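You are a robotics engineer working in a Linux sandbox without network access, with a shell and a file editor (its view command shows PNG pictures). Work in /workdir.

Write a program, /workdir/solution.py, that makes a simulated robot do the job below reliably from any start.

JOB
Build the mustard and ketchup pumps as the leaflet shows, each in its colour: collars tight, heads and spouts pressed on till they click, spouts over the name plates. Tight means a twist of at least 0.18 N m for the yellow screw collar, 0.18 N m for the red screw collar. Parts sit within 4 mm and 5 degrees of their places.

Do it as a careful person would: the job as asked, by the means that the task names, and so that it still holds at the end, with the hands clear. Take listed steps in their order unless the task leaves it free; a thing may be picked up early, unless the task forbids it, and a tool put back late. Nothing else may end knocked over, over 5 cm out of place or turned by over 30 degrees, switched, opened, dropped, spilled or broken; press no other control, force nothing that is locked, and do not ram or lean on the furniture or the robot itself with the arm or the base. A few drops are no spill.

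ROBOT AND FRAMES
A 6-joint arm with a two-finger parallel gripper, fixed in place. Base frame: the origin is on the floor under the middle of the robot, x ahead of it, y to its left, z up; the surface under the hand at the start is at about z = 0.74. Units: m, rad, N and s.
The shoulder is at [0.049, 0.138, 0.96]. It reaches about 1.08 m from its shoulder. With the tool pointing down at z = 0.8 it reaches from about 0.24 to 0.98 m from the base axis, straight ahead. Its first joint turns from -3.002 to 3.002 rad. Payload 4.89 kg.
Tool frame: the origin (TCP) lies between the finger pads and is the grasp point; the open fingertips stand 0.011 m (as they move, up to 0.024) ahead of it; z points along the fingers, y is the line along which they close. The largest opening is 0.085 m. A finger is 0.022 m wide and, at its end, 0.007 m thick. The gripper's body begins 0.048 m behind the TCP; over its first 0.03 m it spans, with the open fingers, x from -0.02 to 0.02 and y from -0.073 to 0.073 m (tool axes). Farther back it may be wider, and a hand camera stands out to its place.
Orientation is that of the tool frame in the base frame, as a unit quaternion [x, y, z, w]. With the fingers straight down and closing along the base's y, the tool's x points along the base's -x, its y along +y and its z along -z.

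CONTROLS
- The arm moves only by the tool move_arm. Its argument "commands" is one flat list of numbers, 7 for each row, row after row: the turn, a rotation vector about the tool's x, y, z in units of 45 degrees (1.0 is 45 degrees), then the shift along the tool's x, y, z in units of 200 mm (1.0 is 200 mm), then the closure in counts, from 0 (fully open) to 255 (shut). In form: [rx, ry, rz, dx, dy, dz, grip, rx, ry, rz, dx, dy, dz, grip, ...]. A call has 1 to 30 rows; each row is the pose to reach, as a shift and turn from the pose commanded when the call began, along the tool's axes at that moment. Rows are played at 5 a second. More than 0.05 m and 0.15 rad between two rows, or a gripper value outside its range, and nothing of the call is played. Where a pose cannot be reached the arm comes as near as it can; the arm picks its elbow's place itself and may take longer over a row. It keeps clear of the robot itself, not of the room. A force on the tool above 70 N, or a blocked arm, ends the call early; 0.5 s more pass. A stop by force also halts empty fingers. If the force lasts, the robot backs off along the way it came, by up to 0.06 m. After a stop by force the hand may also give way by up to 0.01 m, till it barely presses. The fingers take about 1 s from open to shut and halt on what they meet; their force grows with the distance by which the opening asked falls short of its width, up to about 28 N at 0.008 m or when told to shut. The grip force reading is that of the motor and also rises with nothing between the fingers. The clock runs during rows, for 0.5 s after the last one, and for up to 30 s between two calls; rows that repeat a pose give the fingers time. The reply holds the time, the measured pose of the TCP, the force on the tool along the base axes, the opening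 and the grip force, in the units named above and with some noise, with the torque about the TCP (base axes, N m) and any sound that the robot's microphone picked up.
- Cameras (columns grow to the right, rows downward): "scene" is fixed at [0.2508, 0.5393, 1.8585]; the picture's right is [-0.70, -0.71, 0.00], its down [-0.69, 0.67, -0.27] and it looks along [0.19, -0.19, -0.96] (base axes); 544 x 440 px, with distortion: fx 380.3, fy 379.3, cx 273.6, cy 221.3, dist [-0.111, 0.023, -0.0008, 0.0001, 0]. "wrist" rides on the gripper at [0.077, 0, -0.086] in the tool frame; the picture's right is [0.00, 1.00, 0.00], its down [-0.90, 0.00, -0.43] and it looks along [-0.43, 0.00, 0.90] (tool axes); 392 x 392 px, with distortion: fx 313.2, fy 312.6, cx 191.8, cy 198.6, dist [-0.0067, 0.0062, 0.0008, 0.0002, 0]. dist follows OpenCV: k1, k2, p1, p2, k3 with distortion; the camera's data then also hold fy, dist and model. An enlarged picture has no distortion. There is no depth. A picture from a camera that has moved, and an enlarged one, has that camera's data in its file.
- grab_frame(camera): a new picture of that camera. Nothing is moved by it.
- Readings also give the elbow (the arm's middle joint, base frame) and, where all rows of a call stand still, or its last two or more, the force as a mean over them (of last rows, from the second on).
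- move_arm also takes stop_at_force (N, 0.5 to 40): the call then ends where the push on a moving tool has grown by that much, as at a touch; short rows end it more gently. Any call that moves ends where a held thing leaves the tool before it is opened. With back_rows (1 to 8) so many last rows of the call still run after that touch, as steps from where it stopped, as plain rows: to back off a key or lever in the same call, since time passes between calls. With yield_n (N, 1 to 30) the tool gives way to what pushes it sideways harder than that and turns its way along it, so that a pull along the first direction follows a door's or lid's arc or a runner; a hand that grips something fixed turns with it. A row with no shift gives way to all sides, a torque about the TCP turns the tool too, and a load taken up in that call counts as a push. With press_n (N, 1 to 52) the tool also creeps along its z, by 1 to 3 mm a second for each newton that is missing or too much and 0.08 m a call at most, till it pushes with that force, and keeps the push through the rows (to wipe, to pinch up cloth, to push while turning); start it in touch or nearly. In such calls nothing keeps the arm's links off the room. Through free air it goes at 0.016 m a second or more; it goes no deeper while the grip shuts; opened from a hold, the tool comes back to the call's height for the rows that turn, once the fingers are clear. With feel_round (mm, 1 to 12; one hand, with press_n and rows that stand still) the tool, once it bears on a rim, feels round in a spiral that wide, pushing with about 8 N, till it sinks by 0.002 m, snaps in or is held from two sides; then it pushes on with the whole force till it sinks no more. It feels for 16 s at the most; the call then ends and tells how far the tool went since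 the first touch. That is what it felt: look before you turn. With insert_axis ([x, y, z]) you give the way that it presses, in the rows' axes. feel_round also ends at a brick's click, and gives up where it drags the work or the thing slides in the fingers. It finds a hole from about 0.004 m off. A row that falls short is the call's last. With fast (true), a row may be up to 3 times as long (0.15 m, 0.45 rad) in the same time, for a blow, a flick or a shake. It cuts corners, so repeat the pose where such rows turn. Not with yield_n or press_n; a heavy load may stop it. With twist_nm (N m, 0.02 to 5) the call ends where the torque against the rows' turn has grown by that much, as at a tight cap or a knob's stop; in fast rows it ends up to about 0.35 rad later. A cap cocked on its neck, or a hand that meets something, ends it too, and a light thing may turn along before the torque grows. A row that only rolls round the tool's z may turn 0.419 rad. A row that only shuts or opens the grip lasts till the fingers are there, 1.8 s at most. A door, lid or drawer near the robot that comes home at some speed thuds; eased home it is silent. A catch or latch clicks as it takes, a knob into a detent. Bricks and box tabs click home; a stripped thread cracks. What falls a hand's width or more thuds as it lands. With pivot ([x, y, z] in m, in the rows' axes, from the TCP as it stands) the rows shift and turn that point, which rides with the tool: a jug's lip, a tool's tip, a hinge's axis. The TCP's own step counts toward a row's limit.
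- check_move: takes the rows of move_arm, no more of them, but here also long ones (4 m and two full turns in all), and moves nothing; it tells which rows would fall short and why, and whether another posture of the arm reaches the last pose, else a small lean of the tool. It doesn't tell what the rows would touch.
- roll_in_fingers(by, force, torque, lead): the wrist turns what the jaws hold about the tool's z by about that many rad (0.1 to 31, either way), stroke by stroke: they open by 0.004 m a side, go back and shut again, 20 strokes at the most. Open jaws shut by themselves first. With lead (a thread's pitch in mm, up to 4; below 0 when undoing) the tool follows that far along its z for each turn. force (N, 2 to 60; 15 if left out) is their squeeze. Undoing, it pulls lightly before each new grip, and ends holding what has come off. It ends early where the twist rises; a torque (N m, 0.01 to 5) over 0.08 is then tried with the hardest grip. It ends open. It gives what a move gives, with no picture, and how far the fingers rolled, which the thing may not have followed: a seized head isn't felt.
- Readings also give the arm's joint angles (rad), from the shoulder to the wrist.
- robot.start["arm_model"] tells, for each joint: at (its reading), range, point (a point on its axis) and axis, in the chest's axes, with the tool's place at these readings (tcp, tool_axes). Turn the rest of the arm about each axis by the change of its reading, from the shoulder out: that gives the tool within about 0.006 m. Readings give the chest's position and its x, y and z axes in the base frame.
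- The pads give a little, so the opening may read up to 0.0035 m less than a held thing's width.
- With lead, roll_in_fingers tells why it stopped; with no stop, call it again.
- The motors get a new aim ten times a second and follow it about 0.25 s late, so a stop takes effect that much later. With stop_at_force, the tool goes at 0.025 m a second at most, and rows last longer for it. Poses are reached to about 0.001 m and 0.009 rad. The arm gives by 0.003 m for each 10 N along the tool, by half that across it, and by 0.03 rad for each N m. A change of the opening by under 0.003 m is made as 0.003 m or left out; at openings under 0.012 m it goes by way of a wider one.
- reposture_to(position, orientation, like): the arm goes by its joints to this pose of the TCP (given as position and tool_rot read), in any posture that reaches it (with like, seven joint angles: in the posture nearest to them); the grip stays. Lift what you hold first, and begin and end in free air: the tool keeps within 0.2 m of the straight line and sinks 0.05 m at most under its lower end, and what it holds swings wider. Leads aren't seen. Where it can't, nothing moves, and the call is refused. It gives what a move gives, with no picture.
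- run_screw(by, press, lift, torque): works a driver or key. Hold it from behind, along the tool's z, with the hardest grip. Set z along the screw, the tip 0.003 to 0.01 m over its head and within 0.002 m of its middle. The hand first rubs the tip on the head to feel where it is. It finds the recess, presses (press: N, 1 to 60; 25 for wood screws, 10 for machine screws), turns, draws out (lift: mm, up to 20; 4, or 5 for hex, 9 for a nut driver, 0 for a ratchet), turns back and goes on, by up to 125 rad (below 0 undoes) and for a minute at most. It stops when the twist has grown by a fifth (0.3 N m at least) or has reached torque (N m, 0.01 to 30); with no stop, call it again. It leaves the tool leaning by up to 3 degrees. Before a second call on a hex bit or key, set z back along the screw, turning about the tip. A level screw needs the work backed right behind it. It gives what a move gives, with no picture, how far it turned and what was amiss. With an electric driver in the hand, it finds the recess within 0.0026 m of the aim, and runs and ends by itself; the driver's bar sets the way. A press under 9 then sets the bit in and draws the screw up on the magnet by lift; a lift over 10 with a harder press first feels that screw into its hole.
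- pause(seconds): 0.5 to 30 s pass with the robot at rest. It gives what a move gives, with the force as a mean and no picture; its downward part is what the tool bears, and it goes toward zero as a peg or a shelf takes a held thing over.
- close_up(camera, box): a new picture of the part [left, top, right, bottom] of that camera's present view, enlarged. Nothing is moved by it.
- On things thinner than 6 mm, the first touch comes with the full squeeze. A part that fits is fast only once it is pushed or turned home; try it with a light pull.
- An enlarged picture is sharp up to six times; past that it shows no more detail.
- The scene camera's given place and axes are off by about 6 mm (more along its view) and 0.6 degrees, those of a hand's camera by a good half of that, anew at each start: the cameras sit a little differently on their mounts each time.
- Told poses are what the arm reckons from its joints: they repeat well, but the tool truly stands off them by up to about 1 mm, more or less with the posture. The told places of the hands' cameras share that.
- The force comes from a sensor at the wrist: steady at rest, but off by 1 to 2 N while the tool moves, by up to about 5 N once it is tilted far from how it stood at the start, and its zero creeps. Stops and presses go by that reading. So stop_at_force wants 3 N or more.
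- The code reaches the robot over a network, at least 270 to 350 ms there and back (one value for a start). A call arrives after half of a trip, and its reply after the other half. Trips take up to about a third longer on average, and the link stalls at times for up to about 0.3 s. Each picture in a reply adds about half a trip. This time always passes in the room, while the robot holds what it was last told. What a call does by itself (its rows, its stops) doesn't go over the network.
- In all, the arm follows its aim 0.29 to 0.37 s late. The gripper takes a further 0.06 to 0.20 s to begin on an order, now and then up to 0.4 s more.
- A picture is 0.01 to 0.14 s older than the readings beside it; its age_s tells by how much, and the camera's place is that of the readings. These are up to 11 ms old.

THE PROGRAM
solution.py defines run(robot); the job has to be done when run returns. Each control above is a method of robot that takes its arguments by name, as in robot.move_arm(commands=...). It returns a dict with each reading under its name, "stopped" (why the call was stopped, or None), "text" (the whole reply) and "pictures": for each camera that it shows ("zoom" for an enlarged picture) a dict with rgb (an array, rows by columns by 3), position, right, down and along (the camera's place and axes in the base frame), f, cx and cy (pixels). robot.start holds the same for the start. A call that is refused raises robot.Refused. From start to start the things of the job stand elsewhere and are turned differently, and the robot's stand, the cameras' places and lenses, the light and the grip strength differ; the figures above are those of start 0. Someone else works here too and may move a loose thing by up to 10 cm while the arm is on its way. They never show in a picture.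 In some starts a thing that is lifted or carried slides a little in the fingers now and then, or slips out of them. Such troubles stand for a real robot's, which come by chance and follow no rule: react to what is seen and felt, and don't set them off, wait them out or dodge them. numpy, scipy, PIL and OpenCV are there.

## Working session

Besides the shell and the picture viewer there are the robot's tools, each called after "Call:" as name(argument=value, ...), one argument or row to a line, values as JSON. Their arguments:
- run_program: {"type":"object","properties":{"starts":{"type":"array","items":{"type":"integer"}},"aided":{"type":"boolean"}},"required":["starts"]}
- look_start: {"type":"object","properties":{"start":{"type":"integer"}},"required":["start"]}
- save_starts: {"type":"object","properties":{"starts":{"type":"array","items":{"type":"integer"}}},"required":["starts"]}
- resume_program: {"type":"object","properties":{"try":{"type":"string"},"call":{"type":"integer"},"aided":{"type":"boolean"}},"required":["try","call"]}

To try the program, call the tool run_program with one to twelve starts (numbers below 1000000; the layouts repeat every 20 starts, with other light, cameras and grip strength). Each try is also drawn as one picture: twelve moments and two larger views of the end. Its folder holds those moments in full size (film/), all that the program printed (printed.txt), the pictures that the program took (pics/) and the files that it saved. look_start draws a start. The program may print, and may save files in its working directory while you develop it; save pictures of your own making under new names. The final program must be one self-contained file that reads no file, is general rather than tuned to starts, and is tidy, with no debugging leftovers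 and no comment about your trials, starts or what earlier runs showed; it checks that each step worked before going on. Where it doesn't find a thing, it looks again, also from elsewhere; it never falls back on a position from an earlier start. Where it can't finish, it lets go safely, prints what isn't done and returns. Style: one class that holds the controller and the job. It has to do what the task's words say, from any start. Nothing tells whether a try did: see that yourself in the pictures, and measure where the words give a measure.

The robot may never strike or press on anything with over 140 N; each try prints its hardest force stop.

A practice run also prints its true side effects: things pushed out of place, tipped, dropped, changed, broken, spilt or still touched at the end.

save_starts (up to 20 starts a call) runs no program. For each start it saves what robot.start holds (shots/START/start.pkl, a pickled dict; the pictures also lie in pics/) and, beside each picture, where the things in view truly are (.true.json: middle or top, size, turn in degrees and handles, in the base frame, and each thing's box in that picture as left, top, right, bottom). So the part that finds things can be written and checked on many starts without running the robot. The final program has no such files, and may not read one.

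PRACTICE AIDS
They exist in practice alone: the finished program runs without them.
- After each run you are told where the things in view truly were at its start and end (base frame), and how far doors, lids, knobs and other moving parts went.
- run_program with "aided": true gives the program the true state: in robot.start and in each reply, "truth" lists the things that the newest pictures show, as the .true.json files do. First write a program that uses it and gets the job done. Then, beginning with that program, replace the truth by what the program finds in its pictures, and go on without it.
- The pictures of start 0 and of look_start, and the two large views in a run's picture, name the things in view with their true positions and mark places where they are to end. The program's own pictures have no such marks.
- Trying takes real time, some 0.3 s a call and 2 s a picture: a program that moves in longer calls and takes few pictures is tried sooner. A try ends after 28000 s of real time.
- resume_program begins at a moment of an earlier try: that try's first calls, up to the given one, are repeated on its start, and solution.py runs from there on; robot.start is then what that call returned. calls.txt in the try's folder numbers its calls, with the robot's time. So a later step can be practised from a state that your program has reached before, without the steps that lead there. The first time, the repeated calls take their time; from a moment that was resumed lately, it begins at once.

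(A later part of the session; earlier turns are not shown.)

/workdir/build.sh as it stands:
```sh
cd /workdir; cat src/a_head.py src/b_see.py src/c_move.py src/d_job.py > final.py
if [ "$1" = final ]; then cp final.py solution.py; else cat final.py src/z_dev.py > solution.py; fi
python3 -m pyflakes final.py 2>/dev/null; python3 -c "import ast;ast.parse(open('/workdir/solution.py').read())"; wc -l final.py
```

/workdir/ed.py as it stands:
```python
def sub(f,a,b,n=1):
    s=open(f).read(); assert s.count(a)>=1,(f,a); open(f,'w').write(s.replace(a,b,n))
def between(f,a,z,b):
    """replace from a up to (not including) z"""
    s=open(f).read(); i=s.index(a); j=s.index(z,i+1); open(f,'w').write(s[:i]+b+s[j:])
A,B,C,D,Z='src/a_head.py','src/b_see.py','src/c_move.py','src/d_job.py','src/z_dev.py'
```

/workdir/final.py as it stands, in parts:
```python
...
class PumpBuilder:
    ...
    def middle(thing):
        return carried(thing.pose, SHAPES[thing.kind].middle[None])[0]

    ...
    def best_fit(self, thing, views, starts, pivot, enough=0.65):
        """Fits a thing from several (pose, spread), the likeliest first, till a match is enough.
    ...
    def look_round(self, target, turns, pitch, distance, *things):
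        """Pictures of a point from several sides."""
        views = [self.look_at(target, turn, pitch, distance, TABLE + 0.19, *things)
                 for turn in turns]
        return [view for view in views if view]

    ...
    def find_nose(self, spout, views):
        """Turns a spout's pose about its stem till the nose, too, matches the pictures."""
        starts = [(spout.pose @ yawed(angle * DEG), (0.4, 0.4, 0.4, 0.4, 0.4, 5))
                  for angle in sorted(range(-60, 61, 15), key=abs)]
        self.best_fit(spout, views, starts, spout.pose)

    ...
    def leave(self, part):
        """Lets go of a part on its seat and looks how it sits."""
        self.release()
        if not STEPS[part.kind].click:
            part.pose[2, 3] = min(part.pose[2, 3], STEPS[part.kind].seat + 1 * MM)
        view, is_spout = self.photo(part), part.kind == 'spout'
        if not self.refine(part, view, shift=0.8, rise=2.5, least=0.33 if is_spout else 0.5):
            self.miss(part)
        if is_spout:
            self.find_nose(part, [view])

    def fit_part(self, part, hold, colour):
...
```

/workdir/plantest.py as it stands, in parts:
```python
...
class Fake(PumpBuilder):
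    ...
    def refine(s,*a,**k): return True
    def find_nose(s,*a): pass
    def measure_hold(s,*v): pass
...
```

View /workdir/v/a.png

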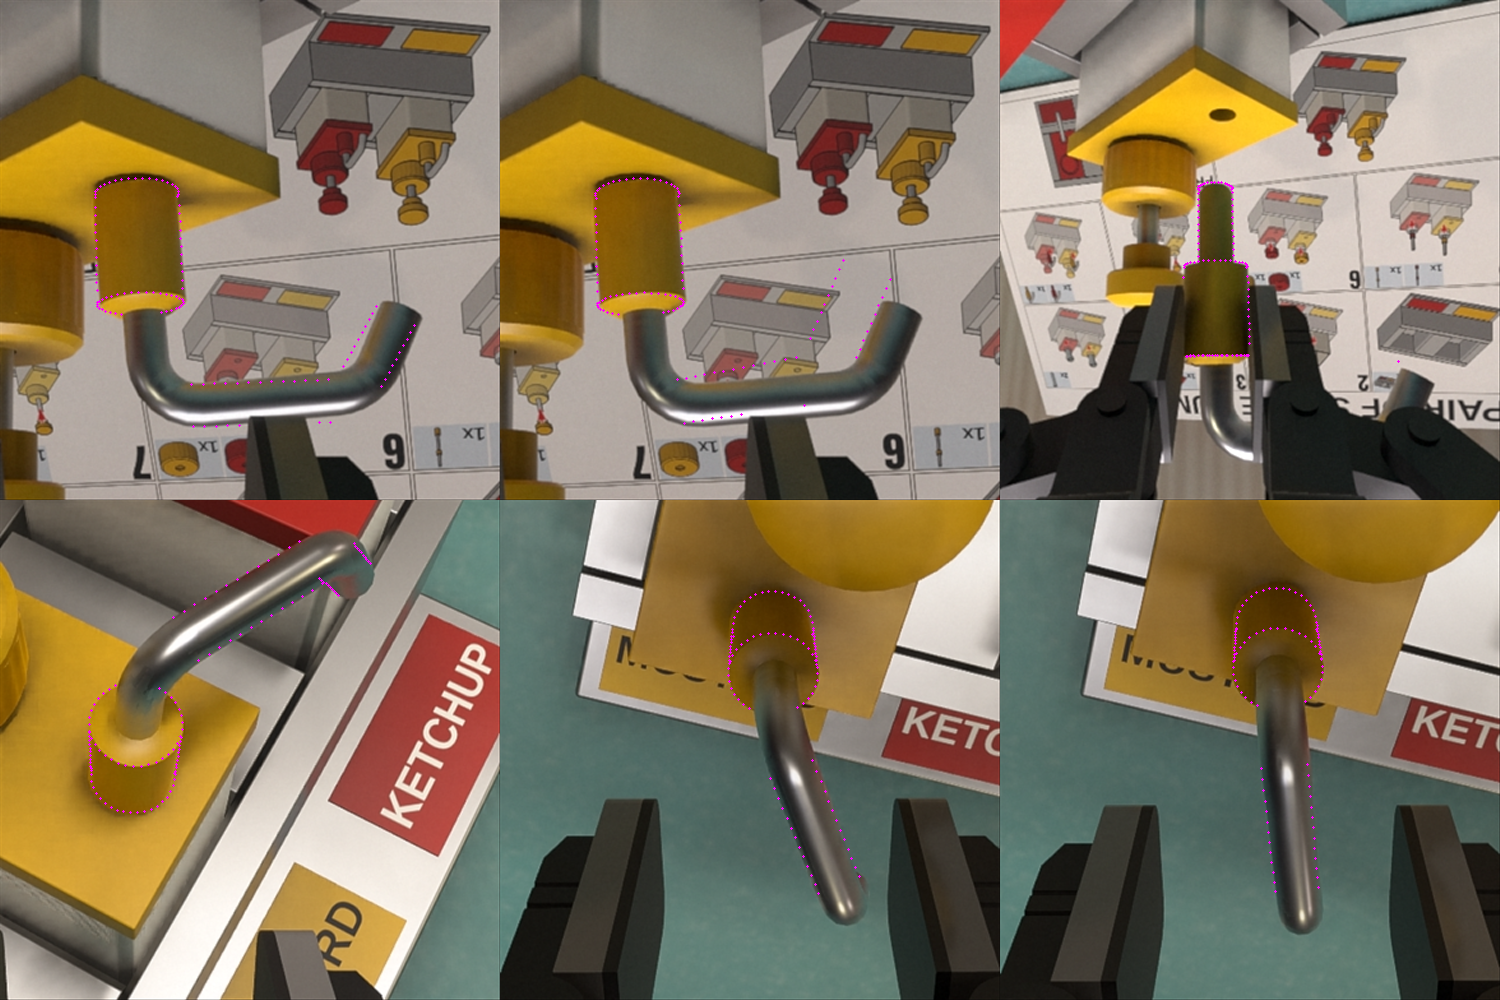

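```bash
cd /workdir && python3 - <<'E'
from ed import *
sub(D,'''"""Turns a spout's pose about its stem till the nose, too, matches the pictures."""''','''"""Turns a spout's pose about its stem till the nose, too, matches; tells how well."""''')
sub(D,"        self.best_fit(spout, views, starts, spout.pose)","        return self.best_fit(spout, views, starts, spout.pose)")
sub(D,"""        if is_spout:
            self.find_nose(part, [view])
""","""        if is_spout and self.find_nose(part, [view]) < 0.6:
            self.find_nose(part, self.look_round(self.middle(part), (-45, 45), 70, 0.3, part))
""")
E
sh build.sh; awk 'length>100' final.py; timeout 500 python3 plantest.py 3 2>&1 | tail -8 | cut -c1-200
```

```text
1628 final.py
3 12 194 938 83s  well:0° well:0° plat:0° plat:0° barr:15° barr:0° plun:0° plun:0° coll:0° coll:0° head:0° head:0° spou:5°y90z57 FAIL TypeError("'<' not supported between instances of 'NoneType' and '
```

```bash
cd /workdir && grep -n "find_nose" plantest.py | cut -c1-200; sed -i 's/def find_nose(s,\*a): pass/def find_nose(s,*a): return 1/' plantest.py; grep -n "find_nose" plantest.py | cut -c1-200
```

```text
21:    def find_nose(s,*a): pass
21:    def find_nose(s,*a): return 1
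```

```bash
cd /workdir && timeout 500 python3 plantest.py 3 2>&1 | tail -3 | cut -c1-250; cp -r src src_bak7
```

```text
3 12 232 1105 110s  well:0° well:0° plat:0° plat:0° barr:15° barr:0° plun:0° plun:0° coll:0° coll:0° head:0° head:0° spou:5°y90z57 spou:5°y90z59 spou:5°y90z57 spou:5°y90z59 left []
```

Call:
run_program(
  starts=[70,71,72,73,74,75,76,77,78,79,80,81],
  aided=false,
)

```text
start 70: the program ran to its end; ended at 1032 s after 453 calls; force stops 0; side effects: none; picture: runs/033_start70/film.png
truly, at the start (base frame, m): pump stand middle [0.662, 0.158, 0.771], turned 177.0 degrees; sauce well middle [0.552, 0.357, 0.787], turned -19.0 degrees; yellow pump plate middle [0.502, 0.51, 0.755], turned -15.0 degrees; pump barrel middle [0.448, 0.203, 0.799], turned -90.0 degrees; yellow plunger middle [0.719, 0.426, 0.822], turned -98.0 degrees; sauce well middle [0.39, 0.067, 0.787], turned -173.0 degrees; red pump plate middle [0.545, -0.105, 0.755], turned -18.0 degrees; pump barrel middle [0.434, -0.113, 0.799], turned -116.0 degrees; red plunger middle [0.717, -0.092, 0.822], turned -98.0 degrees; yellow screw collar middle [0.436, 0.307, 0.752], turned -36.0 degrees; yellow pump head middle [0.499, 0.612, 0.753], turned -47.0 degrees; yellow spout middle [0.706, 0.508, 0.788], turned -98.0 degrees; red screw collar middle [0.565, -0.234, 0.752], turned 80.0 degrees; red pump head middle [0.629, -0.3, 0.753], turned 91.0 degrees; red spout middle [0.682, -0.168, 0.788], turned -98.0 degrees; drying block middle [0.717, -0.092, 0.757], turned -98.0 degrees
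truly, at the end (base frame, m): pump stand middle [0.662, 0.158, 0.771], turned 177.0 degrees; sauce well middle [0.712, 0.131, 0.797], turned -2.0 degrees; yellow pump plate middle [0.713, 0.131, 0.852], turned 178.0 degrees; sauce well middle [0.608, 0.134, 0.797], turned 177.0 degrees; red pump plate middle [0.608, 0.134, 0.852], turned 177.0 degrees; yellow screw collar middle [0.712, 0.112, 0.87], turned -80.0 degrees; yellow pump head middle [0.712, 0.112, 0.916], turned -96.0 degrees; yellow spout middle [0.715, 0.187, 0.869], turned 177.0 degrees; red screw collar middle [0.607, 0.115, 0.87], turned 104.0 degrees; red pump head middle [0.607, 0.115, 0.916], turned 117.0 degrees; red spout middle [0.611, 0.19, 0.869], turned 177.0 degrees; pump leaflet middle [0.892, 0.179, 0.873], turned -91.0 degrees; drying block middle [0.719, 0.426, 0.757], turned -98.0 degrees; drying block middle [0.717, -0.092, 0.757], turned -98.0 degrees
Both pumps are built.

start 71: the program ran to its end; ended at 1059 s after 464 calls; force stops 0; side effects: none; picture: runs/033_start71/film.png
truly, at the start (base frame, m): pump stand middle [0.728, 0.158, 0.771], turned -89.0 degrees; sauce well middle [0.593, 0.331, 0.787], turned 101.0 degrees; yellow pump plate middle [0.716, 0.613, 0.755], turned -78.0 degrees; pump barrel middle [0.893, 0.257, 0.799], turned 82.0 degrees; yellow plunger middle [0.749, 0.426, 0.822], turned -57.0 degrees; sauce well middle [0.881, -0.288, 0.787], turned 96.0 degrees; red pump plate middle [0.545, 0.136, 0.755], turned 179.0 degrees; pump barrel middle [0.684, -0.037, 0.799], turned -43.0 degrees; red plunger middle [0.866, -0.086, 0.822], turned -81.0 degrees; yellow screw collar middle [0.97, 0.464, 0.752], turned -44.0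 degrees; yellow pump head middle [0.876, 0.354, 0.753], turned -36.0 degrees; yellow spout middle [0.686, 0.48, 0.788], turned -57.0 degrees; red screw collar middle [0.772, -0.025, 0.752], turned 108.0 degrees; red pump head middle [0.643, -0.109, 0.753], turned -117.0 degrees; red spout middle [0.854, -0.169, 0.788], turned -81.0 degrees; drying block middle [0.866, -0.086, 0.757], turned -81.0 degrees
truly, at the end (base frame, m): pump stand middle [0.728, 0.158, 0.771], turned -89.0 degrees; sauce well middle [0.752, 0.21, 0.797], turned 91.0 degrees; yellow pump plate middle [0.752, 0.21, 0.852], turned -89.0 degrees; sauce well middle [0.754, 0.106, 0.797], turned 91.0 degrees; red pump plate middle [0.753, 0.106, 0.852], turned -89.0 degrees; yellow screw collar middle [0.771, 0.21, 0.87], turned -72.0 degrees; yellow pump head middle [0.771, 0.21, 0.916], turned -49.0 degrees; yellow spout middle [0.696, 0.208, 0.869], turned -88.0 degrees; red screw collar middle [0.772, 0.106, 0.87], turned 107.0 degrees; red pump head middle [0.773, 0.106, 0.916], turned -102.0 degrees; red spout middle [0.697, 0.105, 0.869], turned -88.0 degrees; drying block middle [0.866, -0.086, 0.757], turned -81.0 degrees; pump leaflet middle [1.039, 0.137, 0.873], turned -91.0 degrees; drying block middle [0.748, 0.427, 0.757], turned -57.0 degrees
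Both pumps are built.

start 72: the program ran to its end; ended at 1231 s after 519 calls; force stops 0; side effects: none; picture: runs/033_start72/film.png
truly, at the start (base frame, m): pump stand middle [0.714, 0.3, 0.771], turned 87.0 degrees; sauce well middle [0.409, 0.441, 0.787], turned -147.0 degrees; yellow pump plate middle [0.602, 0.752, 0.755], turned 172.0 degrees; pump barrel middle [0.843, 0.568, 0.799], turned -41.0 degrees; yellow plunger middle [0.751, 0.558, 0.822], turned -91.0 degrees; sauce well middle [0.452, 0.18, 0.787], turned 129.0 degrees; red pump plate middle [0.604, -0.134, 0.755], turned -38.0 degrees; pump barrel middle [0.542, 0.155, 0.799], turned 79.0 degrees; red plunger middle [0.778, 0.04, 0.822], turned -89.0 degrees; yellow screw collar middle [0.598, 0.504, 0.752], turned -176.0 degrees; yellow pump head middle [0.574, 0.356, 0.753], turned 177.0 degrees; yellow spout middle [0.728, 0.639, 0.788], turned -91.0 degrees; red screw collar middle [0.588, 0.029, 0.752], turned -111.0 degrees; red pump head middle [0.422, 0.031, 0.753], turned -122.0 degrees; red spout middle [0.756, -0.04, 0.788], turned -89.0 degrees
truly, at the end (base frame, m): pump stand middle [0.714, 0.3, 0.771], turned 87.0 degrees; sauce well middle [0.686, 0.25, 0.797], turned 86.0 degrees; yellow pump plate middle [0.686, 0.25, 0.852], turned 85.0 degrees; sauce well middle [0.692, 0.353, 0.797], turned 87.0 degrees; red pump plate middle [0.692, 0.354, 0.852], turned 87.0 degrees; yellow screw collar middle [0.667, 0.251, 0.87], turned 145.0 degrees; yellow pump head middle [0.667, 0.251, 0.916], turned 157.0 degrees; yellow spout middle [0.742, 0.247, 0.869], turned 90.0 degrees; red screw collar middle [0.673, 0.355, 0.87], turned -94.0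 degrees; red pump head middle [0.673, 0.355, 0.916], turned -79.0 degrees; red spout middle [0.748, 0.35, 0.869], turned 87.0 degrees; pump leaflet middle [0.946, 0.254, 0.873], turned -88.0 degrees; drying block middle [0.751, 0.558, 0.757], turned -91.0 degrees; drying block middle [0.778, 0.04, 0.757], turned -89.0 degrees
yellow well: the well was lost: it slipped out of the fingers
Both pumps are built.

start 73: the program ran to its end; ended at 1999 s after 790 calls; force stops 0; side effects: none; picture: runs/033_start73/film.png
truly, at the start (base frame, m): pump stand middle [0.567, 0.277, 0.771], turned 178.0 degrees; sauce well middle [0.497, 0.452, 0.787], turned -120.0 degrees; yellow pump plate middle [0.622, 0.453, 0.755], turned 176.0 degrees; pump barrel middle [0.743, 0.326, 0.799], turned -165.0 degrees; yellow plunger middle [0.826, 0.504, 0.822], turned -80.0 degrees; sauce well middle [0.52, 0.08, 0.787], turned -162.0 degrees; red pump plate middle [0.644, 0.027, 0.755], turned 125.0 degrees; pump barrel middle [0.875, 0.035, 0.799], turned 3.0 degrees; red plunger middle [0.788, 0.043, 0.822], turned -95.0 degrees; yellow screw collar middle [0.515, 0.73, 0.752], turned 170.0 degrees; yellow pump head middle [0.524, 0.572, 0.753], turned 157.0 degrees; yellow spout middle [0.788, 0.579, 0.788], turned -80.0 degrees; red screw collar middle [0.751, -0.144, 0.752], turned -94.0 degrees; red pump head middle [0.552, -0.109, 0.753], turned 91.0 degrees; red spout middle [0.757, -0.035, 0.788], turned -95.0 degrees
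truly, at the end (base frame, m): pump stand middle [0.567, 0.277, 0.771], turned 178.0 degrees; sauce well middle [0.617, 0.25, 0.797], turned 178.0 degrees; yellow pump plate middle [0.618, 0.25, 0.852], turned 177.0 degrees; sauce well middle [0.513, 0.253, 0.797], turned 178.0 degrees; red pump plate middle [0.514, 0.254, 0.852], turned 178.0 degrees; yellow screw collar middle [0.617, 0.231, 0.87], turned 123.0 degrees; yellow pump head middle [0.616, 0.231, 0.916], turned 123.0 degrees; yellow spout middle [0.621, 0.306, 0.869], turned 175.0 degrees; red screw collar middle [0.513, 0.235, 0.87], turned -78.0 degrees; red pump head middle [0.513, 0.234, 0.916], turned 132.0 degrees; red spout middle [0.517, 0.309, 0.869], turned 176.0 degrees
red barrel: the barrel was lost: it slipped out of the fingers
red barrel: the arm did not get there (stopped in row 1: the held thing left the tool; the commanded pose is now the measured one)
Both pumps are built.

start 74: the program ran to its end; ended at 1158 s after 485 calls; force stops 0; side effects: none; picture: runs/033_start74/film.png
truly, at the start (base frame, m): pump stand middle [0.592, 0.222, 0.771], turned 107.0 degrees; sauce well middle [0.353, 0.588, 0.787], turned 153.0 degrees; yellow pump plate middle [0.46, 0.408, 0.755], turned 87.0 degrees; pump barrel middle [0.716, 0.411, 0.799], turned -115.0 degrees; yellow plunger middle [0.652, 0.508, 0.822], turned -95.0 degrees; sauce well middle [0.406, 0.104, 0.787], turned -157.0 degrees; red pump plate middle [0.496, -0.077, 0.755], turned -105.0 degrees; pump barrel middle [0.807, -0.027, 0.799], turned 90.0 degrees; red plunger middle [0.7, -0.036, 0.822], turned -90.0 degrees; yellow screw collar middle [0.597, 0.707, 0.752], turned 85.0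 degrees; yellow pump head middle [0.773, 0.583, 0.753], turned -111.0 degrees; yellow spout middle [0.635, 0.59, 0.788], turned -95.0 degrees; red screw collar middle [0.514, -0.197, 0.752], turned 112.0 degrees; red pump head middle [0.536, 0.054, 0.753], turned 149.0 degrees
truly, at the end (base frame, m): pump stand middle [0.592, 0.222, 0.771], turned 107.0 degrees; sauce well middle [0.584, 0.165, 0.797], turned 106.0 degrees; yellow pump plate middle [0.585, 0.165, 0.852], turned 106.0 degrees; sauce well middle [0.553, 0.265, 0.797], turned -73.0 degrees; red pump plate middle [0.553, 0.266, 0.852], turned 106.0 degrees; yellow screw collar middle [0.566, 0.159, 0.87], turned 15.0 degrees; yellow pump head middle [0.567, 0.159, 0.916], turned -140.0 degrees; yellow spout middle [0.638, 0.181, 0.869], turned 108.0 degrees; red screw collar middle [0.535, 0.26, 0.87], turned 155.0 degrees; red pump head middle [0.534, 0.26, 0.916], turned 150.0 degrees; red spout middle [0.606, 0.281, 0.869], turned 105.0 degrees; pump leaflet middle [0.874, 0.25, 0.873], turned -84.0 degrees; drying block middle [0.652, 0.508, 0.757], turned -95.0 degrees
red plate: the plate is not where it was expected
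Both pumps are built.

start 75: the program ran to its end; ended at 1141 s after 478 calls; force stops 0; side effects: none; picture: runs/033_start75/film.png
truly, at the start (base frame, m): pump stand middle [0.735, 0.051, 0.771], turned -174.0 degrees; sauce well middle [0.54, 0.028, 0.787], turned 148.0 degrees; yellow pump plate middle [0.535, 0.277, 0.755], turned -98.0 degrees; pump barrel middle [0.68, 0.416, 0.799], turned -87.0 degrees; yellow plunger middle [0.83, 0.351, 0.822], turned -88.0 degrees; sauce well middle [0.554, 0.165, 0.787], turned -44.0 degrees; red pump plate middle [0.557, -0.201, 0.755], turned 97.0 degrees; pump barrel middle [0.598, -0.327, 0.799], turned -27.0 degrees; red plunger middle [0.825, -0.18, 0.822], turned -86.0 degrees; yellow screw collar middle [0.604, 0.41, 0.752], turned -43.0 degrees; yellow pump head middle [0.685, 0.247, 0.753], turned 6.0 degrees; yellow spout middle [0.802, 0.43, 0.788], turned -88.0 degrees; red screw collar middle [0.727, -0.156, 0.752], turned -76.0 degrees; red pump head middle [0.524, -0.125, 0.753], turned 46.0 degrees; red spout middle [0.807, -0.262, 0.788], turned -86.0 degrees
truly, at the end (base frame, m): pump stand middle [0.735, 0.051, 0.771], turned -174.0 degrees; yellow pump plate middle [0.79, 0.032, 0.852], turned -174.0 degrees; sauce well middle [0.789, 0.032, 0.797], turned -174.0 degrees; red pump plate middle [0.687, 0.021, 0.852], turned -174.0 degrees; yellow screw collar middle [0.792, 0.013, 0.87], turned -98.0 degrees; yellow pump head middle [0.792, 0.013, 0.916], turned -17.0 degrees; yellow spout middle [0.784, 0.087, 0.869], turned -174.0 degrees; red screw collar middle [0.689, 0.002, 0.87], turned -72.0 degrees; red pump head middle [0.688, 0.002, 0.916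], turned 56.0 degrees; red spout middle [0.681, 0.076, 0.869], turned -174.0 degrees; pump leaflet middle [0.997, 0.071, 0.873], turned -90.0 degrees; drying block middle [0.825, -0.181, 0.757], turned -86.0 degrees; drying block middle [0.83, 0.351, 0.757], turned -88.0 degrees
red head: the head is not where it was expected
Both pumps are built.

start 76: the program ran to its end; ended at 1185 s after 485 calls; force stops 0; side effects: none; picture: runs/033_start76/film.png
truly, at the start (base frame, m): pump stand middle [0.77, 0.172, 0.771], turned 2.0 degrees; sauce well middle [0.565, 0.442, 0.787], turned -93.0 degrees; yellow pump plate middle [0.557, 0.247, 0.755], turned 6.0 degrees; pump barrel middle [0.84, 0.547, 0.799], turned 43.0 degrees; yellow plunger middle [0.81, 0.393, 0.822], turned -93.0 degrees; sauce well middle [0.547, 0.107, 0.787], turned -52.0 degrees; red pump plate middle [0.422, -0.062, 0.755], turned -91.0 degrees; pump barrel middle [0.554, 0.001, 0.799], turned -175.0 degrees; red plunger middle [0.774, -0.123, 0.822], turned -79.0 degrees; yellow screw collar middle [0.662, 0.63, 0.752], turned -51.0 degrees; yellow pump head middle [0.676, 0.441, 0.753], turned 129.0 degrees; yellow spout middle [0.79, 0.475, 0.788], turned -93.0 degrees; red screw collar middle [0.655, -0.021, 0.752], turned 129.0 degrees; red pump head middle [0.515, -0.149, 0.753], turned 144.0 degrees; red spout middle [0.766, -0.206, 0.788], turned -79.0 degrees
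truly, at the end (base frame, m): pump stand middle [0.77, 0.172, 0.771], turned 2.0 degrees; sauce well middle [0.718, 0.196, 0.797], turned -178.0 degrees; yellow pump plate middle [0.717, 0.196, 0.852], turned 2.0 degrees; sauce well middle [0.822, 0.199, 0.797], turned 2.0 degrees; red pump plate middle [0.822, 0.199, 0.852], turned 2.0 degrees; yellow screw collar middle [0.717, 0.214, 0.87], turned -95.0 degrees; yellow pump head middle [0.717, 0.214, 0.916], turned 116.0 degrees; yellow spout middle [0.719, 0.14, 0.869], turned 1.0 degrees; red screw collar middle [0.821, 0.218, 0.87], turned 134.0 degrees; red pump head middle [0.821, 0.218, 0.916], turned -169.0 degrees; red spout middle [0.825, 0.144, 0.869], turned 3.0 degrees; pump leaflet middle [0.996, 0.184, 0.873], turned -90.0 degrees; drying block middle [0.81, 0.394, 0.757], turned -93.0 degrees; drying block middle [0.774, -0.123, 0.757], turned -79.0 degrees
yellow plate: the plate is not where it was expected
Both pumps are built.

start 77: the program ran to its end; ended at 1172 s after 495 calls; force stops 0; side effects: none; picture: runs/033_start77/film.png
truly, at the start (base frame, m): pump stand middle [0.52, 0.222, 0.771], turned 71.0 degrees; sauce well middle [0.541, 0.709, 0.787], turned -135.0 degrees; yellow pump plate middle [0.502, 0.425, 0.755], turned 128.0 degrees; pump barrel middle [0.762, 0.377, 0.799], turned 108.0 degrees; yellow plunger middle [0.719, 0.425, 0.822], turned -95.0 degrees; sauce well middle [0.721, 0.089, 0.787], turned -78.0 degrees; red pump plate middle [0.604, -0.289, 0.755], turned -120.0 degrees; pump barrel middle [0.665, -0.103, 0.799], turned 57.0 degrees; red plunger middle [0.748, -0.075, 0.822], turned -90.0 degrees; yellow screw collar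 middle [0.453, 0.544, 0.752], turned -51.0 degrees; yellow pump head middle [0.664, 0.601, 0.753], turned -147.0 degrees; yellow spout middle [0.702, 0.507, 0.788], turned -95.0 degrees; red screw collar middle [0.478, -0.02, 0.752], turned -117.0 degrees; red pump head middle [0.845, -0.145, 0.753], turned 154.0 degrees; red spout middle [0.724, -0.155, 0.788], turned -90.0 degrees; drying block middle [0.748, -0.075, 0.757], turned -90.0 degrees
truly, at the end (base frame, m): pump stand middle [0.52, 0.222, 0.771], turned 71.0 degrees; sauce well middle [0.479, 0.181, 0.797], turned 71.0 degrees; yellow pump plate middle [0.48, 0.181, 0.852], turned 72.0 degrees; sauce well middle [0.513, 0.28, 0.797], turned -109.0 degrees; red pump plate middle [0.513, 0.28, 0.852], turned 71.0 degrees; yellow screw collar middle [0.462, 0.187, 0.87], turned -114.0 degrees; yellow pump head middle [0.461, 0.187, 0.916], turned -169.0 degrees; yellow spout middle [0.533, 0.163, 0.869], turned 71.0 degrees; red screw collar middle [0.495, 0.286, 0.87], turned -92.0 degrees; red pump head middle [0.495, 0.285, 0.916], turned -165.0 degrees; red spout middle [0.566, 0.261, 0.869], turned 71.0 degrees; drying block middle [0.719, 0.425, 0.757], turned -95.0 degrees
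yellow collar: the collar is not where it was expected
Both pumps are built.

start 78: the program ran to its end; ended at 1232 s after 527 calls; force stops 0; side effects: none; picture: runs/033_start78/film.png
truly, at the start (base frame, m): pump stand middle [0.713, 0.231, 0.771], turned -91.0 degrees; sauce well middle [0.518, 0.502, 0.787], turned 26.0 degrees; yellow pump plate middle [0.532, 0.365, 0.755], turned -66.0 degrees; pump barrel middle [0.573, 0.241, 0.799], turned 137.0 degrees; yellow plunger middle [0.713, 0.537, 0.822], turned -84.0 degrees; sauce well middle [0.743, -0.23, 0.787], turned -73.0 degrees; red pump plate middle [0.551, -0.052, 0.755], turned 90.0 degrees; pump barrel middle [0.872, -0.037, 0.799], turned 50.0 degrees; red plunger middle [0.763, -0.024, 0.822], turned -96.0 degrees; yellow screw collar middle [0.662, 0.713, 0.752], turned -72.0 degrees; yellow pump head middle [0.746, 0.374, 0.753], turned -70.0 degrees; yellow spout middle [0.68, 0.614, 0.788], turned -84.0 degrees; red screw collar middle [0.608, 0.034, 0.752], turned -176.0 degrees; red pump head middle [0.597, -0.142, 0.753], turned -172.0 degrees; red spout middle [0.73, -0.101, 0.788], turned -96.0 degrees; drying block middle [0.713, 0.537, 0.757], turned -84.0 degrees
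truly, at the end (base frame, m): pump stand middle [0.713, 0.231, 0.771], turned -91.0 degrees; sauce well middle [0.741, 0.282, 0.797], turned -91.0 degrees; yellow pump plate middle [0.741, 0.282, 0.852], turned -90.0 degrees; yellow plunger middle [0.76, 0.282, 0.839], turned -103.0 degrees; sauce well middle [0.738, 0.178, 0.797], turned -91.0 degrees; red pump plate middle [0.739, 0.178, 0.852], turned -90.0 degrees; red plunger middle [0.758, 0.178, 0.839], turned -86.0 degrees; yellow screw collar middle [0.76, 0.282, 0.87], turned -113.0 degrees; yellow pump head middle [0.76, 0.282, 0.916], turned 3.0 degrees; yellow spout middle [0.685, 0.283, 0.869], turned -91.0 degrees; red screw collar middle [0.758, 0.178, 0.87], turned -176.0 degrees; red pump head middle [0.758, 0.178, 0.916], turned -128.0 degrees; red spout middle [0.683, 0.178, 0.869], turned -91.0 degrees; pump leaflet middle [0.948, 0.293, 0.873], turned -98.0 degrees; drying block middle [0.763, -0.024, 0.757], turned -97.0 degrees
red plate: the plate was lost: it slipped out of the fingers
red spout: the spout was lost: it slipped out of the fingers
Both pumps are built.

start 79: the program ran to its end; ended at 1124 s after 488 calls; force stops 0; side effects: none; picture: runs/033_start79/film.png
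truly, at the start (base frame, m): pump stand middle [0.778, 0.153, 0.771], turned -80.0 degrees; sauce well middle [0.497, 0.235, 0.787], turned 124.0 degrees; yellow pump plate middle [0.543, 0.374, 0.755], turned 47.0 degrees; pump barrel middle [0.612, 0.046, 0.799], turned -119.0 degrees; yellow plunger middle [0.868, 0.399, 0.822], turned -90.0 degrees; sauce well middle [0.744, -0.067, 0.787], turned 77.0 degrees; red pump plate middle [0.993, -0.142, 0.755], turned 173.0 degrees; pump barrel middle [0.647, -0.01, 0.799], turned -180.0 degrees; red plunger middle [0.848, -0.125, 0.822], turned -90.0 degrees; yellow screw collar middle [0.674, 0.553, 0.752], turned -105.0 degrees; yellow pump head middle [0.668, 0.402, 0.753], turned -111.0 degrees; yellow spout middle [0.845, 0.479, 0.788], turned -90.0 degrees; red screw collar middle [0.513, -0.101, 0.752], turned -110.0 degrees; red pump head middle [0.749, -0.299, 0.753], turned 96.0 degrees; red spout middle [0.824, -0.205, 0.788], turned -90.0 degrees
truly, at the end (base frame, m): pump stand middle [0.778, 0.153, 0.771], turned -80.0 degrees; sauce well middle [0.794, 0.209, 0.797], turned 100.0 degrees; yellow pump plate middle [0.793, 0.209, 0.852], turned -79.0 degrees; sauce well middle [0.813, 0.106, 0.797], turned 100.0 degrees; red pump plate middle [0.812, 0.106, 0.852], turned -79.0 degrees; yellow screw collar middle [0.812, 0.212, 0.87], turned -142.0 degrees; yellow pump head middle [0.811, 0.212, 0.916], turned -131.0 degrees; yellow spout middle [0.738, 0.198, 0.869], turned -80.0 degrees; red screw collar middle [0.831, 0.11, 0.87], turned -100.0 degrees; red pump head middle [0.831, 0.11, 0.916], turned 120.0 degrees; red spout middle [0.757, 0.096, 0.869], turned -81.0 degrees; pump leaflet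 middle [1.034, 0.183, 0.873], turned -94.0 degrees; drying block middle [0.848, -0.125, 0.757], turned -90.0 degrees; drying block middle [0.869, 0.399, 0.757], turned -91.0 degrees
yellow plate: the plate is not where it was expected
Both pumps are built.

start 80: the program ran to its end; ended at 1057 s after 448 calls; force stops 0; side effects: none; picture: runs/033_start80/film.png
truly, at the start (base frame, m): pump stand middle [0.541, 0.315, 0.771], turned -178.0 degrees; sauce well middle [0.585, 0.481, 0.787], turned -82.0 degrees; yellow pump plate middle [0.372, 0.731, 0.755], turned 85.0 degrees; pump barrel middle [0.395, 0.526, 0.799], turned -110.0 degrees; yellow plunger middle [0.72, 0.525, 0.822], turned -102.0 degrees; sauce well middle [0.524, 0.16, 0.787], turned -71.0 degrees; red pump plate middle [0.457, -0.126, 0.755], turned 81.0 degrees; pump barrel middle [0.697, 0.317, 0.799], turned -55.0 degrees; red plunger middle [0.693, 0.076, 0.822], turned -101.0 degrees; yellow screw collar middle [0.709, 0.701, 0.752], turned -114.0 degrees; yellow pump head middle [0.627, 0.567, 0.753], turned 128.0 degrees; yellow spout middle [0.712, 0.609, 0.788], turned -102.0 degrees; red screw collar middle [0.517, 0.037, 0.752], turned 117.0 degrees; red pump head middle [0.669, -0.112, 0.753], turned 57.0 degrees; red spout middle [0.653, 0.003, 0.788], turned -101.0 degrees; drying block middle [0.693, 0.076, 0.757], turned -101.0 degrees
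truly, at the end (base frame, m): pump stand middle [0.541, 0.315, 0.771], turned -178.0 degrees; sauce well middle [0.593, 0.292, 0.797], turned 2.0 degrees; yellow pump plate middle [0.593, 0.291, 0.852], turned -177.0 degrees; red pump plate middle [0.489, 0.288, 0.852], turned -178.0 degrees; yellow screw collar middle [0.594, 0.272, 0.87], turned -157.0 degrees; yellow pump head middle [0.593, 0.272, 0.916], turned 116.0 degrees; yellow spout middle [0.589, 0.347, 0.869], turned -174.0 degrees; red screw collar middle [0.489, 0.269, 0.87], turned 130.0 degrees; red pump head middle [0.489, 0.269, 0.916], turned 104.0 degrees; red spout middle [0.486, 0.344, 0.869], turned -178.0 degrees; drying block middle [0.72, 0.526, 0.757], turned -102.0 degrees; drying block middle [0.693, 0.076, 0.757], turned -101.0 degrees
Both pumps are built.

start 81: the program ran to its end; ended at 1351 s after 569 calls; force stops 0; side effects: none; picture: runs/033_start81/film.png
truly, at the start (base frame, m): pump stand middle [0.608, 0.219, 0.771], turned 0.0 degrees; sauce well middle [0.58, 0.471, 0.787], turned -171.0 degrees; yellow pump plate middle [0.445, 0.497, 0.755], turned 7.0 degrees; pump barrel middle [0.897, 0.414, 0.799], turned 104.0 degrees; yellow plunger middle [0.717, 0.5, 0.822], turned -122.0 degrees; sauce well middle [0.558, 0.056, 0.787], turned 92.0 degrees; red pump plate middle [0.636, -0.25, 0.755], turned 4.0 degrees; pump barrel middle [0.416, -0.045, 0.799], turned -76.0 degrees; red plunger middle [0.68, -0.018, 0.822], turned -76.0 degrees; yellow screw collar middle [0.775, 0.671, 0.752], turned 23.0 degrees; yellow pump head middle [0.62, 0.702, 0.753], turned 128.0 degrees; yellow spout middle [0.739, 0.58, 0.788], turned -122.0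 degrees; red screw collar middle [0.554, -0.178, 0.752], turned 8.0 degrees; red pump head middle [0.745, -0.204, 0.753], turned 16.0 degrees; red spout middle [0.676, -0.101, 0.788], turned -76.0 degrees
truly, at the end (base frame, m): pump stand middle [0.608, 0.219, 0.771], turned 0.0 degrees; sauce well middle [0.557, 0.245, 0.797], turned -180.0 degrees; yellow pump plate middle [0.557, 0.245, 0.852], turned 0.0 degrees; sauce well middle [0.661, 0.244, 0.797], turned 180.0 degrees; red pump plate middle [0.661, 0.245, 0.852], turned 0.0 degrees; yellow screw collar middle [0.557, 0.264, 0.87], turned -5.0 degrees; yellow pump head middle [0.557, 0.265, 0.916], turned 99.0 degrees; yellow spout middle [0.557, 0.189, 0.869], turned -1.0 degrees; red screw collar middle [0.662, 0.264, 0.87], turned 36.0 degrees; red pump head middle [0.661, 0.264, 0.916], turned 46.0 degrees; red spout middle [0.661, 0.189, 0.869], turned 0.0 degrees; pump leaflet middle [0.893, 0.113, 0.873], turned -86.0 degrees; drying block middle [0.676, -0.018, 0.757], turned -78.0 degrees; drying block middle [0.717, 0.5, 0.757], turned -122.0 degrees
yellow barrel: the barrel was lost: it slipped out of the fingers
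red spout: there is no room to put the spout in
red spout: there is no room to put the spout in
red spout: the spout was not between the fingers
Both pumps are built.
```

```bash
cd /workdir; for s in 70 71 72 73 74 75 76 77 78 79 80 81; do echo == $s; grep -E "NOTE spout" runs/033_start$s/log.txt | sed 's/np.float64//g; s/yaw vs seat.stand.plate//' | cut -c1-120; done; for s in 73 81; do echo == $s; grep -E "NOTE|TROUBLE|hold cost|insert|set_down" runs/033_start$s/log.txt | cut -c1-170; done
```

```text
== 70
[392 908s 2096r] NOTE spout clicked False  [(-0.6), (-0.1), (-1.1)] 
[408 938s 2156r] NOTE spout clicked True  [(-1.2), (-0.7), (-1.8)] 
[436 998s 2247r] NOTE spout clicked False  [(-0.7), (-0.8), (-0.7)] 
[452 1029s 2303r] NOTE spout clicked True  [(0.0), (-0.1), (0.1)] 
== 71
[402 928s 2139r] NOTE spout clicked False  [(2.8), (3.0), (2.5)] 
[418 966s 2199r] NOTE spout clicked True  [(0.3), (0.5), (0.0)] 
[446 1025s 2287r] NOTE spout clicked False  [(0.2), (0.7), (-0.3)] 
[463 1056s 2344r] NOTE spout clicked True  [(0.3), (0.8), (-0.2)] 
== 72
[443 1066s 2389r] NOTE spout clicked False  [(-1.6), (-1.3), (-1.8)] 
[460 1110s 2460r] NOTE spout clicked True  [(3.7), (4.0), (3.5)] 
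[475 1140s 2517r] NOTE spout clicked True  [(2.8), (3.0), (2.5)] 
[502 1197s 2599r] NOTE spout clicked False  [(-0.1), (-0.3), (0.1)] 
[518 1228s 2655r] NOTE spout clicked True  [(-0.3), (-0.5), (-0.1)] 
== 73
[720 1869s 3551r] NOTE spout clicked False  [(-1.1), (-0.9), (-1.2)] 
[736 1898s 3597r] NOTE spout clicked True  [(-2.4), (-2.2), (-2.5)] 
[773 1968s 3704r] NOTE spout clicked False  [(2.0), (2.5), (1.5)] 
[789 1996s 3742r] NOTE spout clicked True  [(-1.9), (-1.4), (-2.4)] 
== 74
[424 1032s 2538r] NOTE spout clicked False  [(-9.1), (-8.8), (-9.4)] 
[440 1068s 2596r] NOTE spout clicked True  [(1.1), (1.4), (0.9)] 
[468 1126s 2685r] NOTE spout clicked False  [(0.7), (0.9), (0.4)] 
[484 1155s 2733r] NOTE spout clicked True  [(-1.6), (-1.4), (-1.8)] 
== 75
[417 1013s 2314r] NOTE spout clicked False  [(-0.4), (-0.2), (-0.6)] 
[433 1044s 2375r] NOTE spout clicked True  [(-0.6), (-0.4), (-0.7)] 
[461 1107s 2476r] NOTE spout clicked False  [(-1.7), (-1.5), (-2.0)] 
[477 1137s 2533r] NOTE spout clicked True  [(-0.8), (-0.6), (-1.1)] 
== 76
[422 1046s 2582r] NOTE spout clicked False  [(6.2), (6.8), (5.6)] 
[438 1077s 2636r] NOTE spout clicked True  [(-0.9), (-0.3), (-1.5)] 
[468 1140s 2745r] NOTE spout clicked False  [(4.6), (5.1), (4.1)] 
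[484 1182s 2798r] NOTE spout clicked True  [(2.1), (2.6), (1.6)] 
== 77
[429 1030s 2284r] NOTE spout clicked False  [(-2.5), (-2.2), (-2.8)] 
[453 1077s 2381r] NOTE spout clicked True  [(0.1), (0.4), (-0.2)] 
[478 1138s 2466r] NOTE spout clicked False  [(-0.8), (-0.4), (-1.3)] 
[494 1168s 2516r] NOTE spout clicked True  [(-0.7), (-0.3), (-1.1)] 
== 78
[439 1025s 2572r] NOTE spout clicked False  [(-1.4), (-0.9), (-1.9)] 
[455 1054s 2624r] NOTE spout clicked True  [(-1.0), (-0.5), (-1.5)] 
[510 1195s 2869r] NOTE spout clicked False  [(-0.8), (-0.3), (-1.3)] 
[526 1228s 2923r] NOTE spout clicked True  [(-0.3), (0.2), (-0.8)] 
== 79
[430 1008s 2462r] NOTE spout clicked False  [(-0.0), (0.3), (-0.4)] 
[447 1047s 2521r] NOTE spout clicked True  [(-0.4), (-0.1), (-0.8)] 
[471 1092s 2585r] NOTE spout clicked False  [(2.3), (2.8), (1.8)] 
[487 1121s 2641r] NOTE spout clicked True  [(-1.1), (-0.6), (-1.6)] 
== 80
[387 930s 2126r] NOTE spout clicked False  [(3.0), (3.3), (2.8)] 
[403 959s 2175r] NOTE spout clicked True  [(2.4), (2.7), (2.1)] 
[431 1022s 2271r] NOTE spout clicked False  [(-0.6), (-0.5), (-0.6)] 
[447 1054s 2331r] NOTE spout clicked True  [(-0.9), (-0.9), (-0.9)] 
== 81
[441 1044s 2357r] NOTE spout clicked False  [(4.9), (4.9), (4.9)] 
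[457 1073s 2411r] NOTE spout clicked True  [(-0.9), (-0.9), (-0.9)] 
[552 1318s 2827r] NOTE spout clicked False  [(-1.3), (-1.4), (-1.3)] 
[568 1348s 2877r] NOTE spout clicked True  [(0.2), (0.2), (0.3)] 
== 73
[68 160s 662r]  hold cost 0.97 centre [ 0.  0. 85.] yaw 90 spare 20 tilt 0 roll 1.11 at [0.499, 0.451, 0.834]
[88 206s 719r]  insert True [0 0] dz 0.0 w 55.9
[92 210s 735r]  hold cost 0.91 centre [ 0.  0. 85.] yaw 90 spare 20 tilt 0 roll 1.14 at [0.521, 0.079, 0.834]
[113 248s 781r]  insert True [0 0] dz -0.0 w 55.9
[117 252s 805r]  hold cost 0.24 centre [ 0.  0. 13.] yaw -90 spare 20 tilt 0 roll 2.14 at [0.623, 0.452, 0.768]
[137 288s 836r]  insert True [0 0] dz 0.1 w 58.0
[141 292s 879r]  hold cost 0.19 centre [ 0.  0. 13.] yaw 90 spare 20 tilt 0 roll -0.79 at [0.645, 0.026, 0.768]
[161 331s 936r]  insert True [0 0] dz 0.3 w 58.0
[165 335s 997r]  hold cost 0.13 centre [  0.    0.  113.5] yaw -135 spare 20 tilt 0 roll -0.52 at [0.745, 0.325, 0.872]
[184 378s 1063r]  insert True [0 0] dz 0.3 w 32.5
[188 382s 1101r]  hold cost 0.09 centre [  0.    0.  113.5] yaw -165 spare 20 tilt 0 roll -0.38 at [0.877, 0.034, 0.872]
[198 406s 1132r] TROUBLE RuntimeError: the barrel was lost: it slipped out of the fingers
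[250 524s 1445r] NOTE search_at barrel [0.88 0.04 0.85] False 0.34/0.00 at [877, 36, 845] inc 0 
[314 683s 1686r] NOTE search_at barrel [1.05 0.01 0.76] True 0.34/0.00 at [1051, 13, 754] inc 88 
[314 683s 1686r] NOTE shift barrel
[314 683s 1710r] NOTE drag barrel
[346 795s 1857r] NOTE search_at barrel [1.05 0.01 0.75] True 0.34/0.00 at [1043, 6, 754] inc 88 
[346 795s 1857r] NOTE shift barrel
[346 795s 1877r] NOTE drag barrel
[377 910s 2039r] NOTE search_at barrel [1.04 0.01 0.75] True 0.34/0.00 at [1038, 1, 754] inc 88 
[377 910s 2040r] NOTE shift barrel
[377 910s 2074r] NOTE drag barrel
[403 1015s 2214r] NOTE search_at barrel [1.04 0.   0.75] True 0.34/0.00 at [1023, -12, 754] inc 88 
[403 1015s 2215r] NOTE shift barrel
[403 1015s 2238r] NOTE drag barrel
[433 1126s 2409r] NOTE search_at barrel [ 1.02 -0.01  0.75] True 0.34/0.00 at [1018, -51, 754] inc 88 
[433 1126s 2410r] NOTE shift barrel
[433 1126s 2446r] NOTE drag barrel
[466 1241s 2603r] NOTE search_at barrel [ 1.02 -0.05  0.75] True 0.34/0.00 at [1002, -62, 754] inc 88 
[466 1241s 2604r] NOTE shift barrel
[466 1241s 2605r]  hold cost 1.64 centre [ 0.  0. 85.] yaw 0 spare 20 tilt 17 roll 0.92 at [1.011, -0.08, 0.77]
[480 1270s 2640r]  set_down [0.58 0.06 0.76]
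[506 1348s 2765r] NOTE search_at barrel [0.62 0.02 0.76] True 0.34/0.00 at [620, 23, 754] inc 88 
[506 1348s 2767r]  hold cost 1.28 centre [  0.    0.  113.5] yaw 180 spare 20 tilt 23 roll 0.42 at [0.663, -0.02, 0.774]
[527 1396s 2826r]  insert True [0 0] dz 4.0 w 31.6
[531 1400s 2839r]  hold cost 1.10 centre [  0.   0. 138.] yaw 90 spare 20 tilt 10 roll 0.27 at [0.825, 0.504, 0.895]
[551 1445s 2903r]  insert True [0 0] dz -0.3 w 10.0
[555 1449s 2920r]  hold cost 1.00 centre [  0.   0. 138.] yaw 75 spare 20 tilt 0 roll 0.22 at [0.79, 0.042, 0.895]
[571 1490s 2962r]  insert True [0 0] dz 1.1 w 10.0
[575 1494s 2970r]  hold cost 0.44 centre [ 0.  0. 13.] yaw -135 spare 20 tilt 0 roll 0.07 at [0.517, 0.73, 0.773]
[596 1535s 3024r]  insert True [0 0] dz -0.1 w 44.0
[610 1616s 3150r]  hold cost 0.45 centre [ 0.  0. 13.] yaw 180 spare 20 tilt 0 roll -0.40 at [0.753, -0.145, 0.773]
[630 1655s 3202r]  insert True [0 0] dz 0.4 w 44.4
[644 1735s 3354r]  hold cost 0.39 centre [ 0.  0. 18.] yaw -150 spare 20 tilt 0 roll 0.18 at [0.526, 0.571, 0.777]
[663 1772s 3401r]  insert True [0 0] dz 5.6 w 34.3
[669 1780s 3423r]  hold cost 0.39 centre [ 0.  0. 18.] yaw 135 spare 20 tilt 0 roll 0.30 at [0.553, -0.11, 0.777]
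[689 1818s 3469r]  insert True [0 0] dz 5.6 w 34.8
[695 1825s 3490r]  hold cost 1.47 centre [ 0.  0. 41.] yaw 90 spare 20 tilt 10 roll -2.78 at [0.81, 0.582, 0.806]
[716 1865s 3543r]  insert True [0 0] dz 0.3 w 18.0
[720 1869s 3551r] NOTE spout clicked False yaw vs seat/stand/plate [np.float64(-1.1), np.float64(-0.9), np.float64(-1.2)] 
[720 1869s 3557r]  hold cost 0.94 centre [ 0.  0. 41.] yaw 90 spare 20 tilt 6 roll -1.23 at [0.618, 0.284, 0.889]
[736 1898s 3597r] NOTE spout clicked True yaw vs seat/stand/plate [np.float64(-2.4), np.float64(-2.2), np.float64(-2.5)] 
[736 1898s 3601r]  hold cost 1.79 centre [ 0.  0. 41.] yaw 105 spare 20 tilt 6 roll 2.71 at [0.78, -0.038, 0.806]
[761 1953s 3672r]  insert False [0 0] dz 34.3 w 17.7
[769 1964s 3695r]  insert True [0 0] dz 1.2 w 17.7
[773 1968s 3704r] NOTE spout clicked False yaw vs seat/stand/plate [np.float64(2.0), np.float64(2.5), np.float64(1.5)] 
[773 1968s 3708r]  hold cost 0.89 centre [ 0.  0. 41.] yaw 90 spare 20 tilt 6 roll -1.22 at [0.515, 0.288, 0.889]
[789 1996s 3742r] NOTE spout clicked True yaw vs seat/stand/plate [np.float64(-1.9), np.float64(-1.4), np.float64(-2.4)] 
== 81
[66 162s 632r]  hold cost 0.89 centre [ 0.  0. 85.] yaw -90 spare 20 tilt 0 roll -1.18 at [0.581, 0.471, 0.834]
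[86 209s 690r]  insert True [0 0] dz -0.0 w 56.0
[90 214s 708r]  hold cost 0.88 centre [ 0.  0. 85.] yaw 90 spare 20 tilt 0 roll -0.19 at [0.558, 0.056, 0.834]
[111 253s 757r]  insert True [0 0] dz -0.1 w 56.0
[115 258s 777r]  hold cost 0.10 centre [ 0.  0. 13.] yaw -90 spare 20 tilt 0 roll -1.00 at [0.446, 0.496, 0.768]
[136 296s 825r]  insert True [0 0] dz -0.1 w 58.0
[140 300s 845r]  hold cost 0.29 centre [ 0.  0. 13.] yaw -90 spare 20 tilt 0 roll -2.26 at [0.636, -0.25, 0.768]
[162 344s 898r]  insert True [0 0] dz 0.2 w 58.0
[166 348s 930r]  hold cost 0.37 centre [  0.    0.  113.5] yaw 180 spare 20 tilt 10 roll 0.33 at [0.895, 0.414, 0.872]
[177 372s 962r] TROUBLE RuntimeError: the barrel was lost: it slipped out of the fingers
[203 440s 1242r] NOTE search_at barrel [0.9  0.41 0.85] True 0.25/0.00 at [895, 411, 800] inc 0 
[203 440s 1254r]  hold cost 0.42 centre [  0.    0.  113.5] yaw 165 spare 20 tilt 10 roll 0.60 at [0.892, 0.412, 0.872]
[224 489s 1333r]  insert True [0 0] dz 0.2 w 32.0
[228 493s 1373r]  hold cost 0.09 centre [  0.    0.  113.5] yaw 120 spare 20 tilt 0 roll 0.54 at [0.417, -0.045, 0.872]
[247 537s 1445r]  insert True [0 0] dz 0.3 w 31.5
[251 541s 1469r]  hold cost 1.01 centre [  0.   0. 138.] yaw 135 spare 20 tilt 0 roll 0.27 at [0.718, 0.5, 0.895]
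[270 586s 1534r]  insert True [0 0] dz -0.3 w 10.0
[274 590s 1558r]  hold cost 1.01 centre [  0.   0. 138.] yaw 45 spare 20 tilt 0 roll 0.30 at [0.681, -0.018, 0.895]
[292 640s 1625r]  insert True [0 0] dz -0.1 w 10.0
[296 645s 1634r]  hold cost 0.71 centre [ 0.  0. 13.] yaw -150 spare 20 tilt 15 roll 0.10 at [0.771, 0.668, 0.772]
[316 686s 1696r]  insert True [0 0] dz 0.6 w 44.0
[330 775s 1898r]  hold cost 0.44 centre [ 0.  0. 13.] yaw 135 spare 20 tilt 0 roll 0.18 at [0.555, -0.179, 0.773]
[349 815s 1955r]  insert True [0 0] dz 0.4 w 44.0
[363 897s 2123r]  hold cost 0.40 centre [ 0.  0. 18.] yaw -105 spare 20 tilt 0 roll -0.56 at [0.62, 0.702, 0.777]
[383 936s 2176r]  insert True [0 0] dz 6.0 w 34.5
[389 944s 2199r]  hold cost 0.40 centre [ 0.  0. 18.] yaw 180 spare 20 tilt 0 roll -0.48 at [0.745, -0.205, 0.777]
[409 985s 2258r]  insert True [0 0] dz 5.2 w 34.8
[415 992s 2283r]  hold cost 1.07 centre [ 0.  0. 41.] yaw 90 spare 20 tilt 6 roll -2.01 at [0.758, 0.569, 0.807]
[437 1040s 2350r]  insert True [0 0] dz 0.0 w 18.0
[441 1044s 2357r] NOTE spout clicked False yaw vs seat/stand/plate [np.float64(4.9), np.float64(4.9), np.float64(4.9)] 
[441 1044s 2365r]  hold cost 0.94 centre [ 0.  0. 41.] yaw 90 spare 20 tilt 6 roll 1.60 at [0.558, 0.211, 0.889]
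[457 1073s 2411r] NOTE spout clicked True yaw vs seat/stand/plate [np.float64(-0.9), np.float64(-0.9), np.float64(-0.9)] 
[457 1073s 2429r]  hold cost 1.11 centre [ 0.  0. 41.] yaw 90 spare 20 tilt 6 roll 2.52 at [0.698, -0.096, 0.806]
[471 1104s 2470r]  insert False [0 0] dz 100.6 w 18.0
[471 1104s 2470r] TROUBLE RuntimeError: there is no room to put the spout in
[471 1104s 2470r]  set_down [ 0.7  -0.1   0.75]
[475 1119s 2507r]  hold cost 1.09 centre [ 0.  0. 41.] yaw 90 spare 20 tilt 6 roll 2.51 at [0.698, -0.096, 0.814]
[491 1151s 2551r]  insert False [0 0] dz 96.4 w 18.0
[491 1151s 2551r] TROUBLE RuntimeError: there is no room to put the spout in
[491 1151s 2551r]  set_down [ 0.7  -0.1   0.76]
[495 1165s 2580r]  hold cost 1.08 centre [ 0.  0. 41.] yaw 90 spare 20 tilt 6 roll 2.53 at [0.698, -0.096, 0.823]
[508 1192s 2607r] TROUBLE RuntimeError: the spout was not between the fingers
[530 1260s 2755r] NOTE search_at spout [ 0.68 -0.1   0.8 ] True 136.48/0.71 at [670, -98, 786] inc 4 
[530 1260s 2763r]  hold cost 1.37 centre [ 0.  0. 41.] yaw 90 spare 20 tilt 9 roll 2.66 at [0.69, -0.096, 0.807]
[548 1314s 2819r]  insert True [0 0] dz 0.2 w 18.0
[552 1318s 2827r] NOTE spout clicked False yaw vs seat/stand/plate [np.float64(-1.3), np.float64(-1.4), np.float64(-1.3)] 
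[552 1318s 2835r]  hold cost 0.93 centre [ 0.  0. 41.] yaw 90 spare 20 tilt 6 roll 1.69 at [0.663, 0.21, 0.889]
[568 1348s 2877r] NOTE spout clicked True yaw vs seat/stand/plate [np.float64(0.2), np.float64(0.2), np.float64(0.3)] 
```

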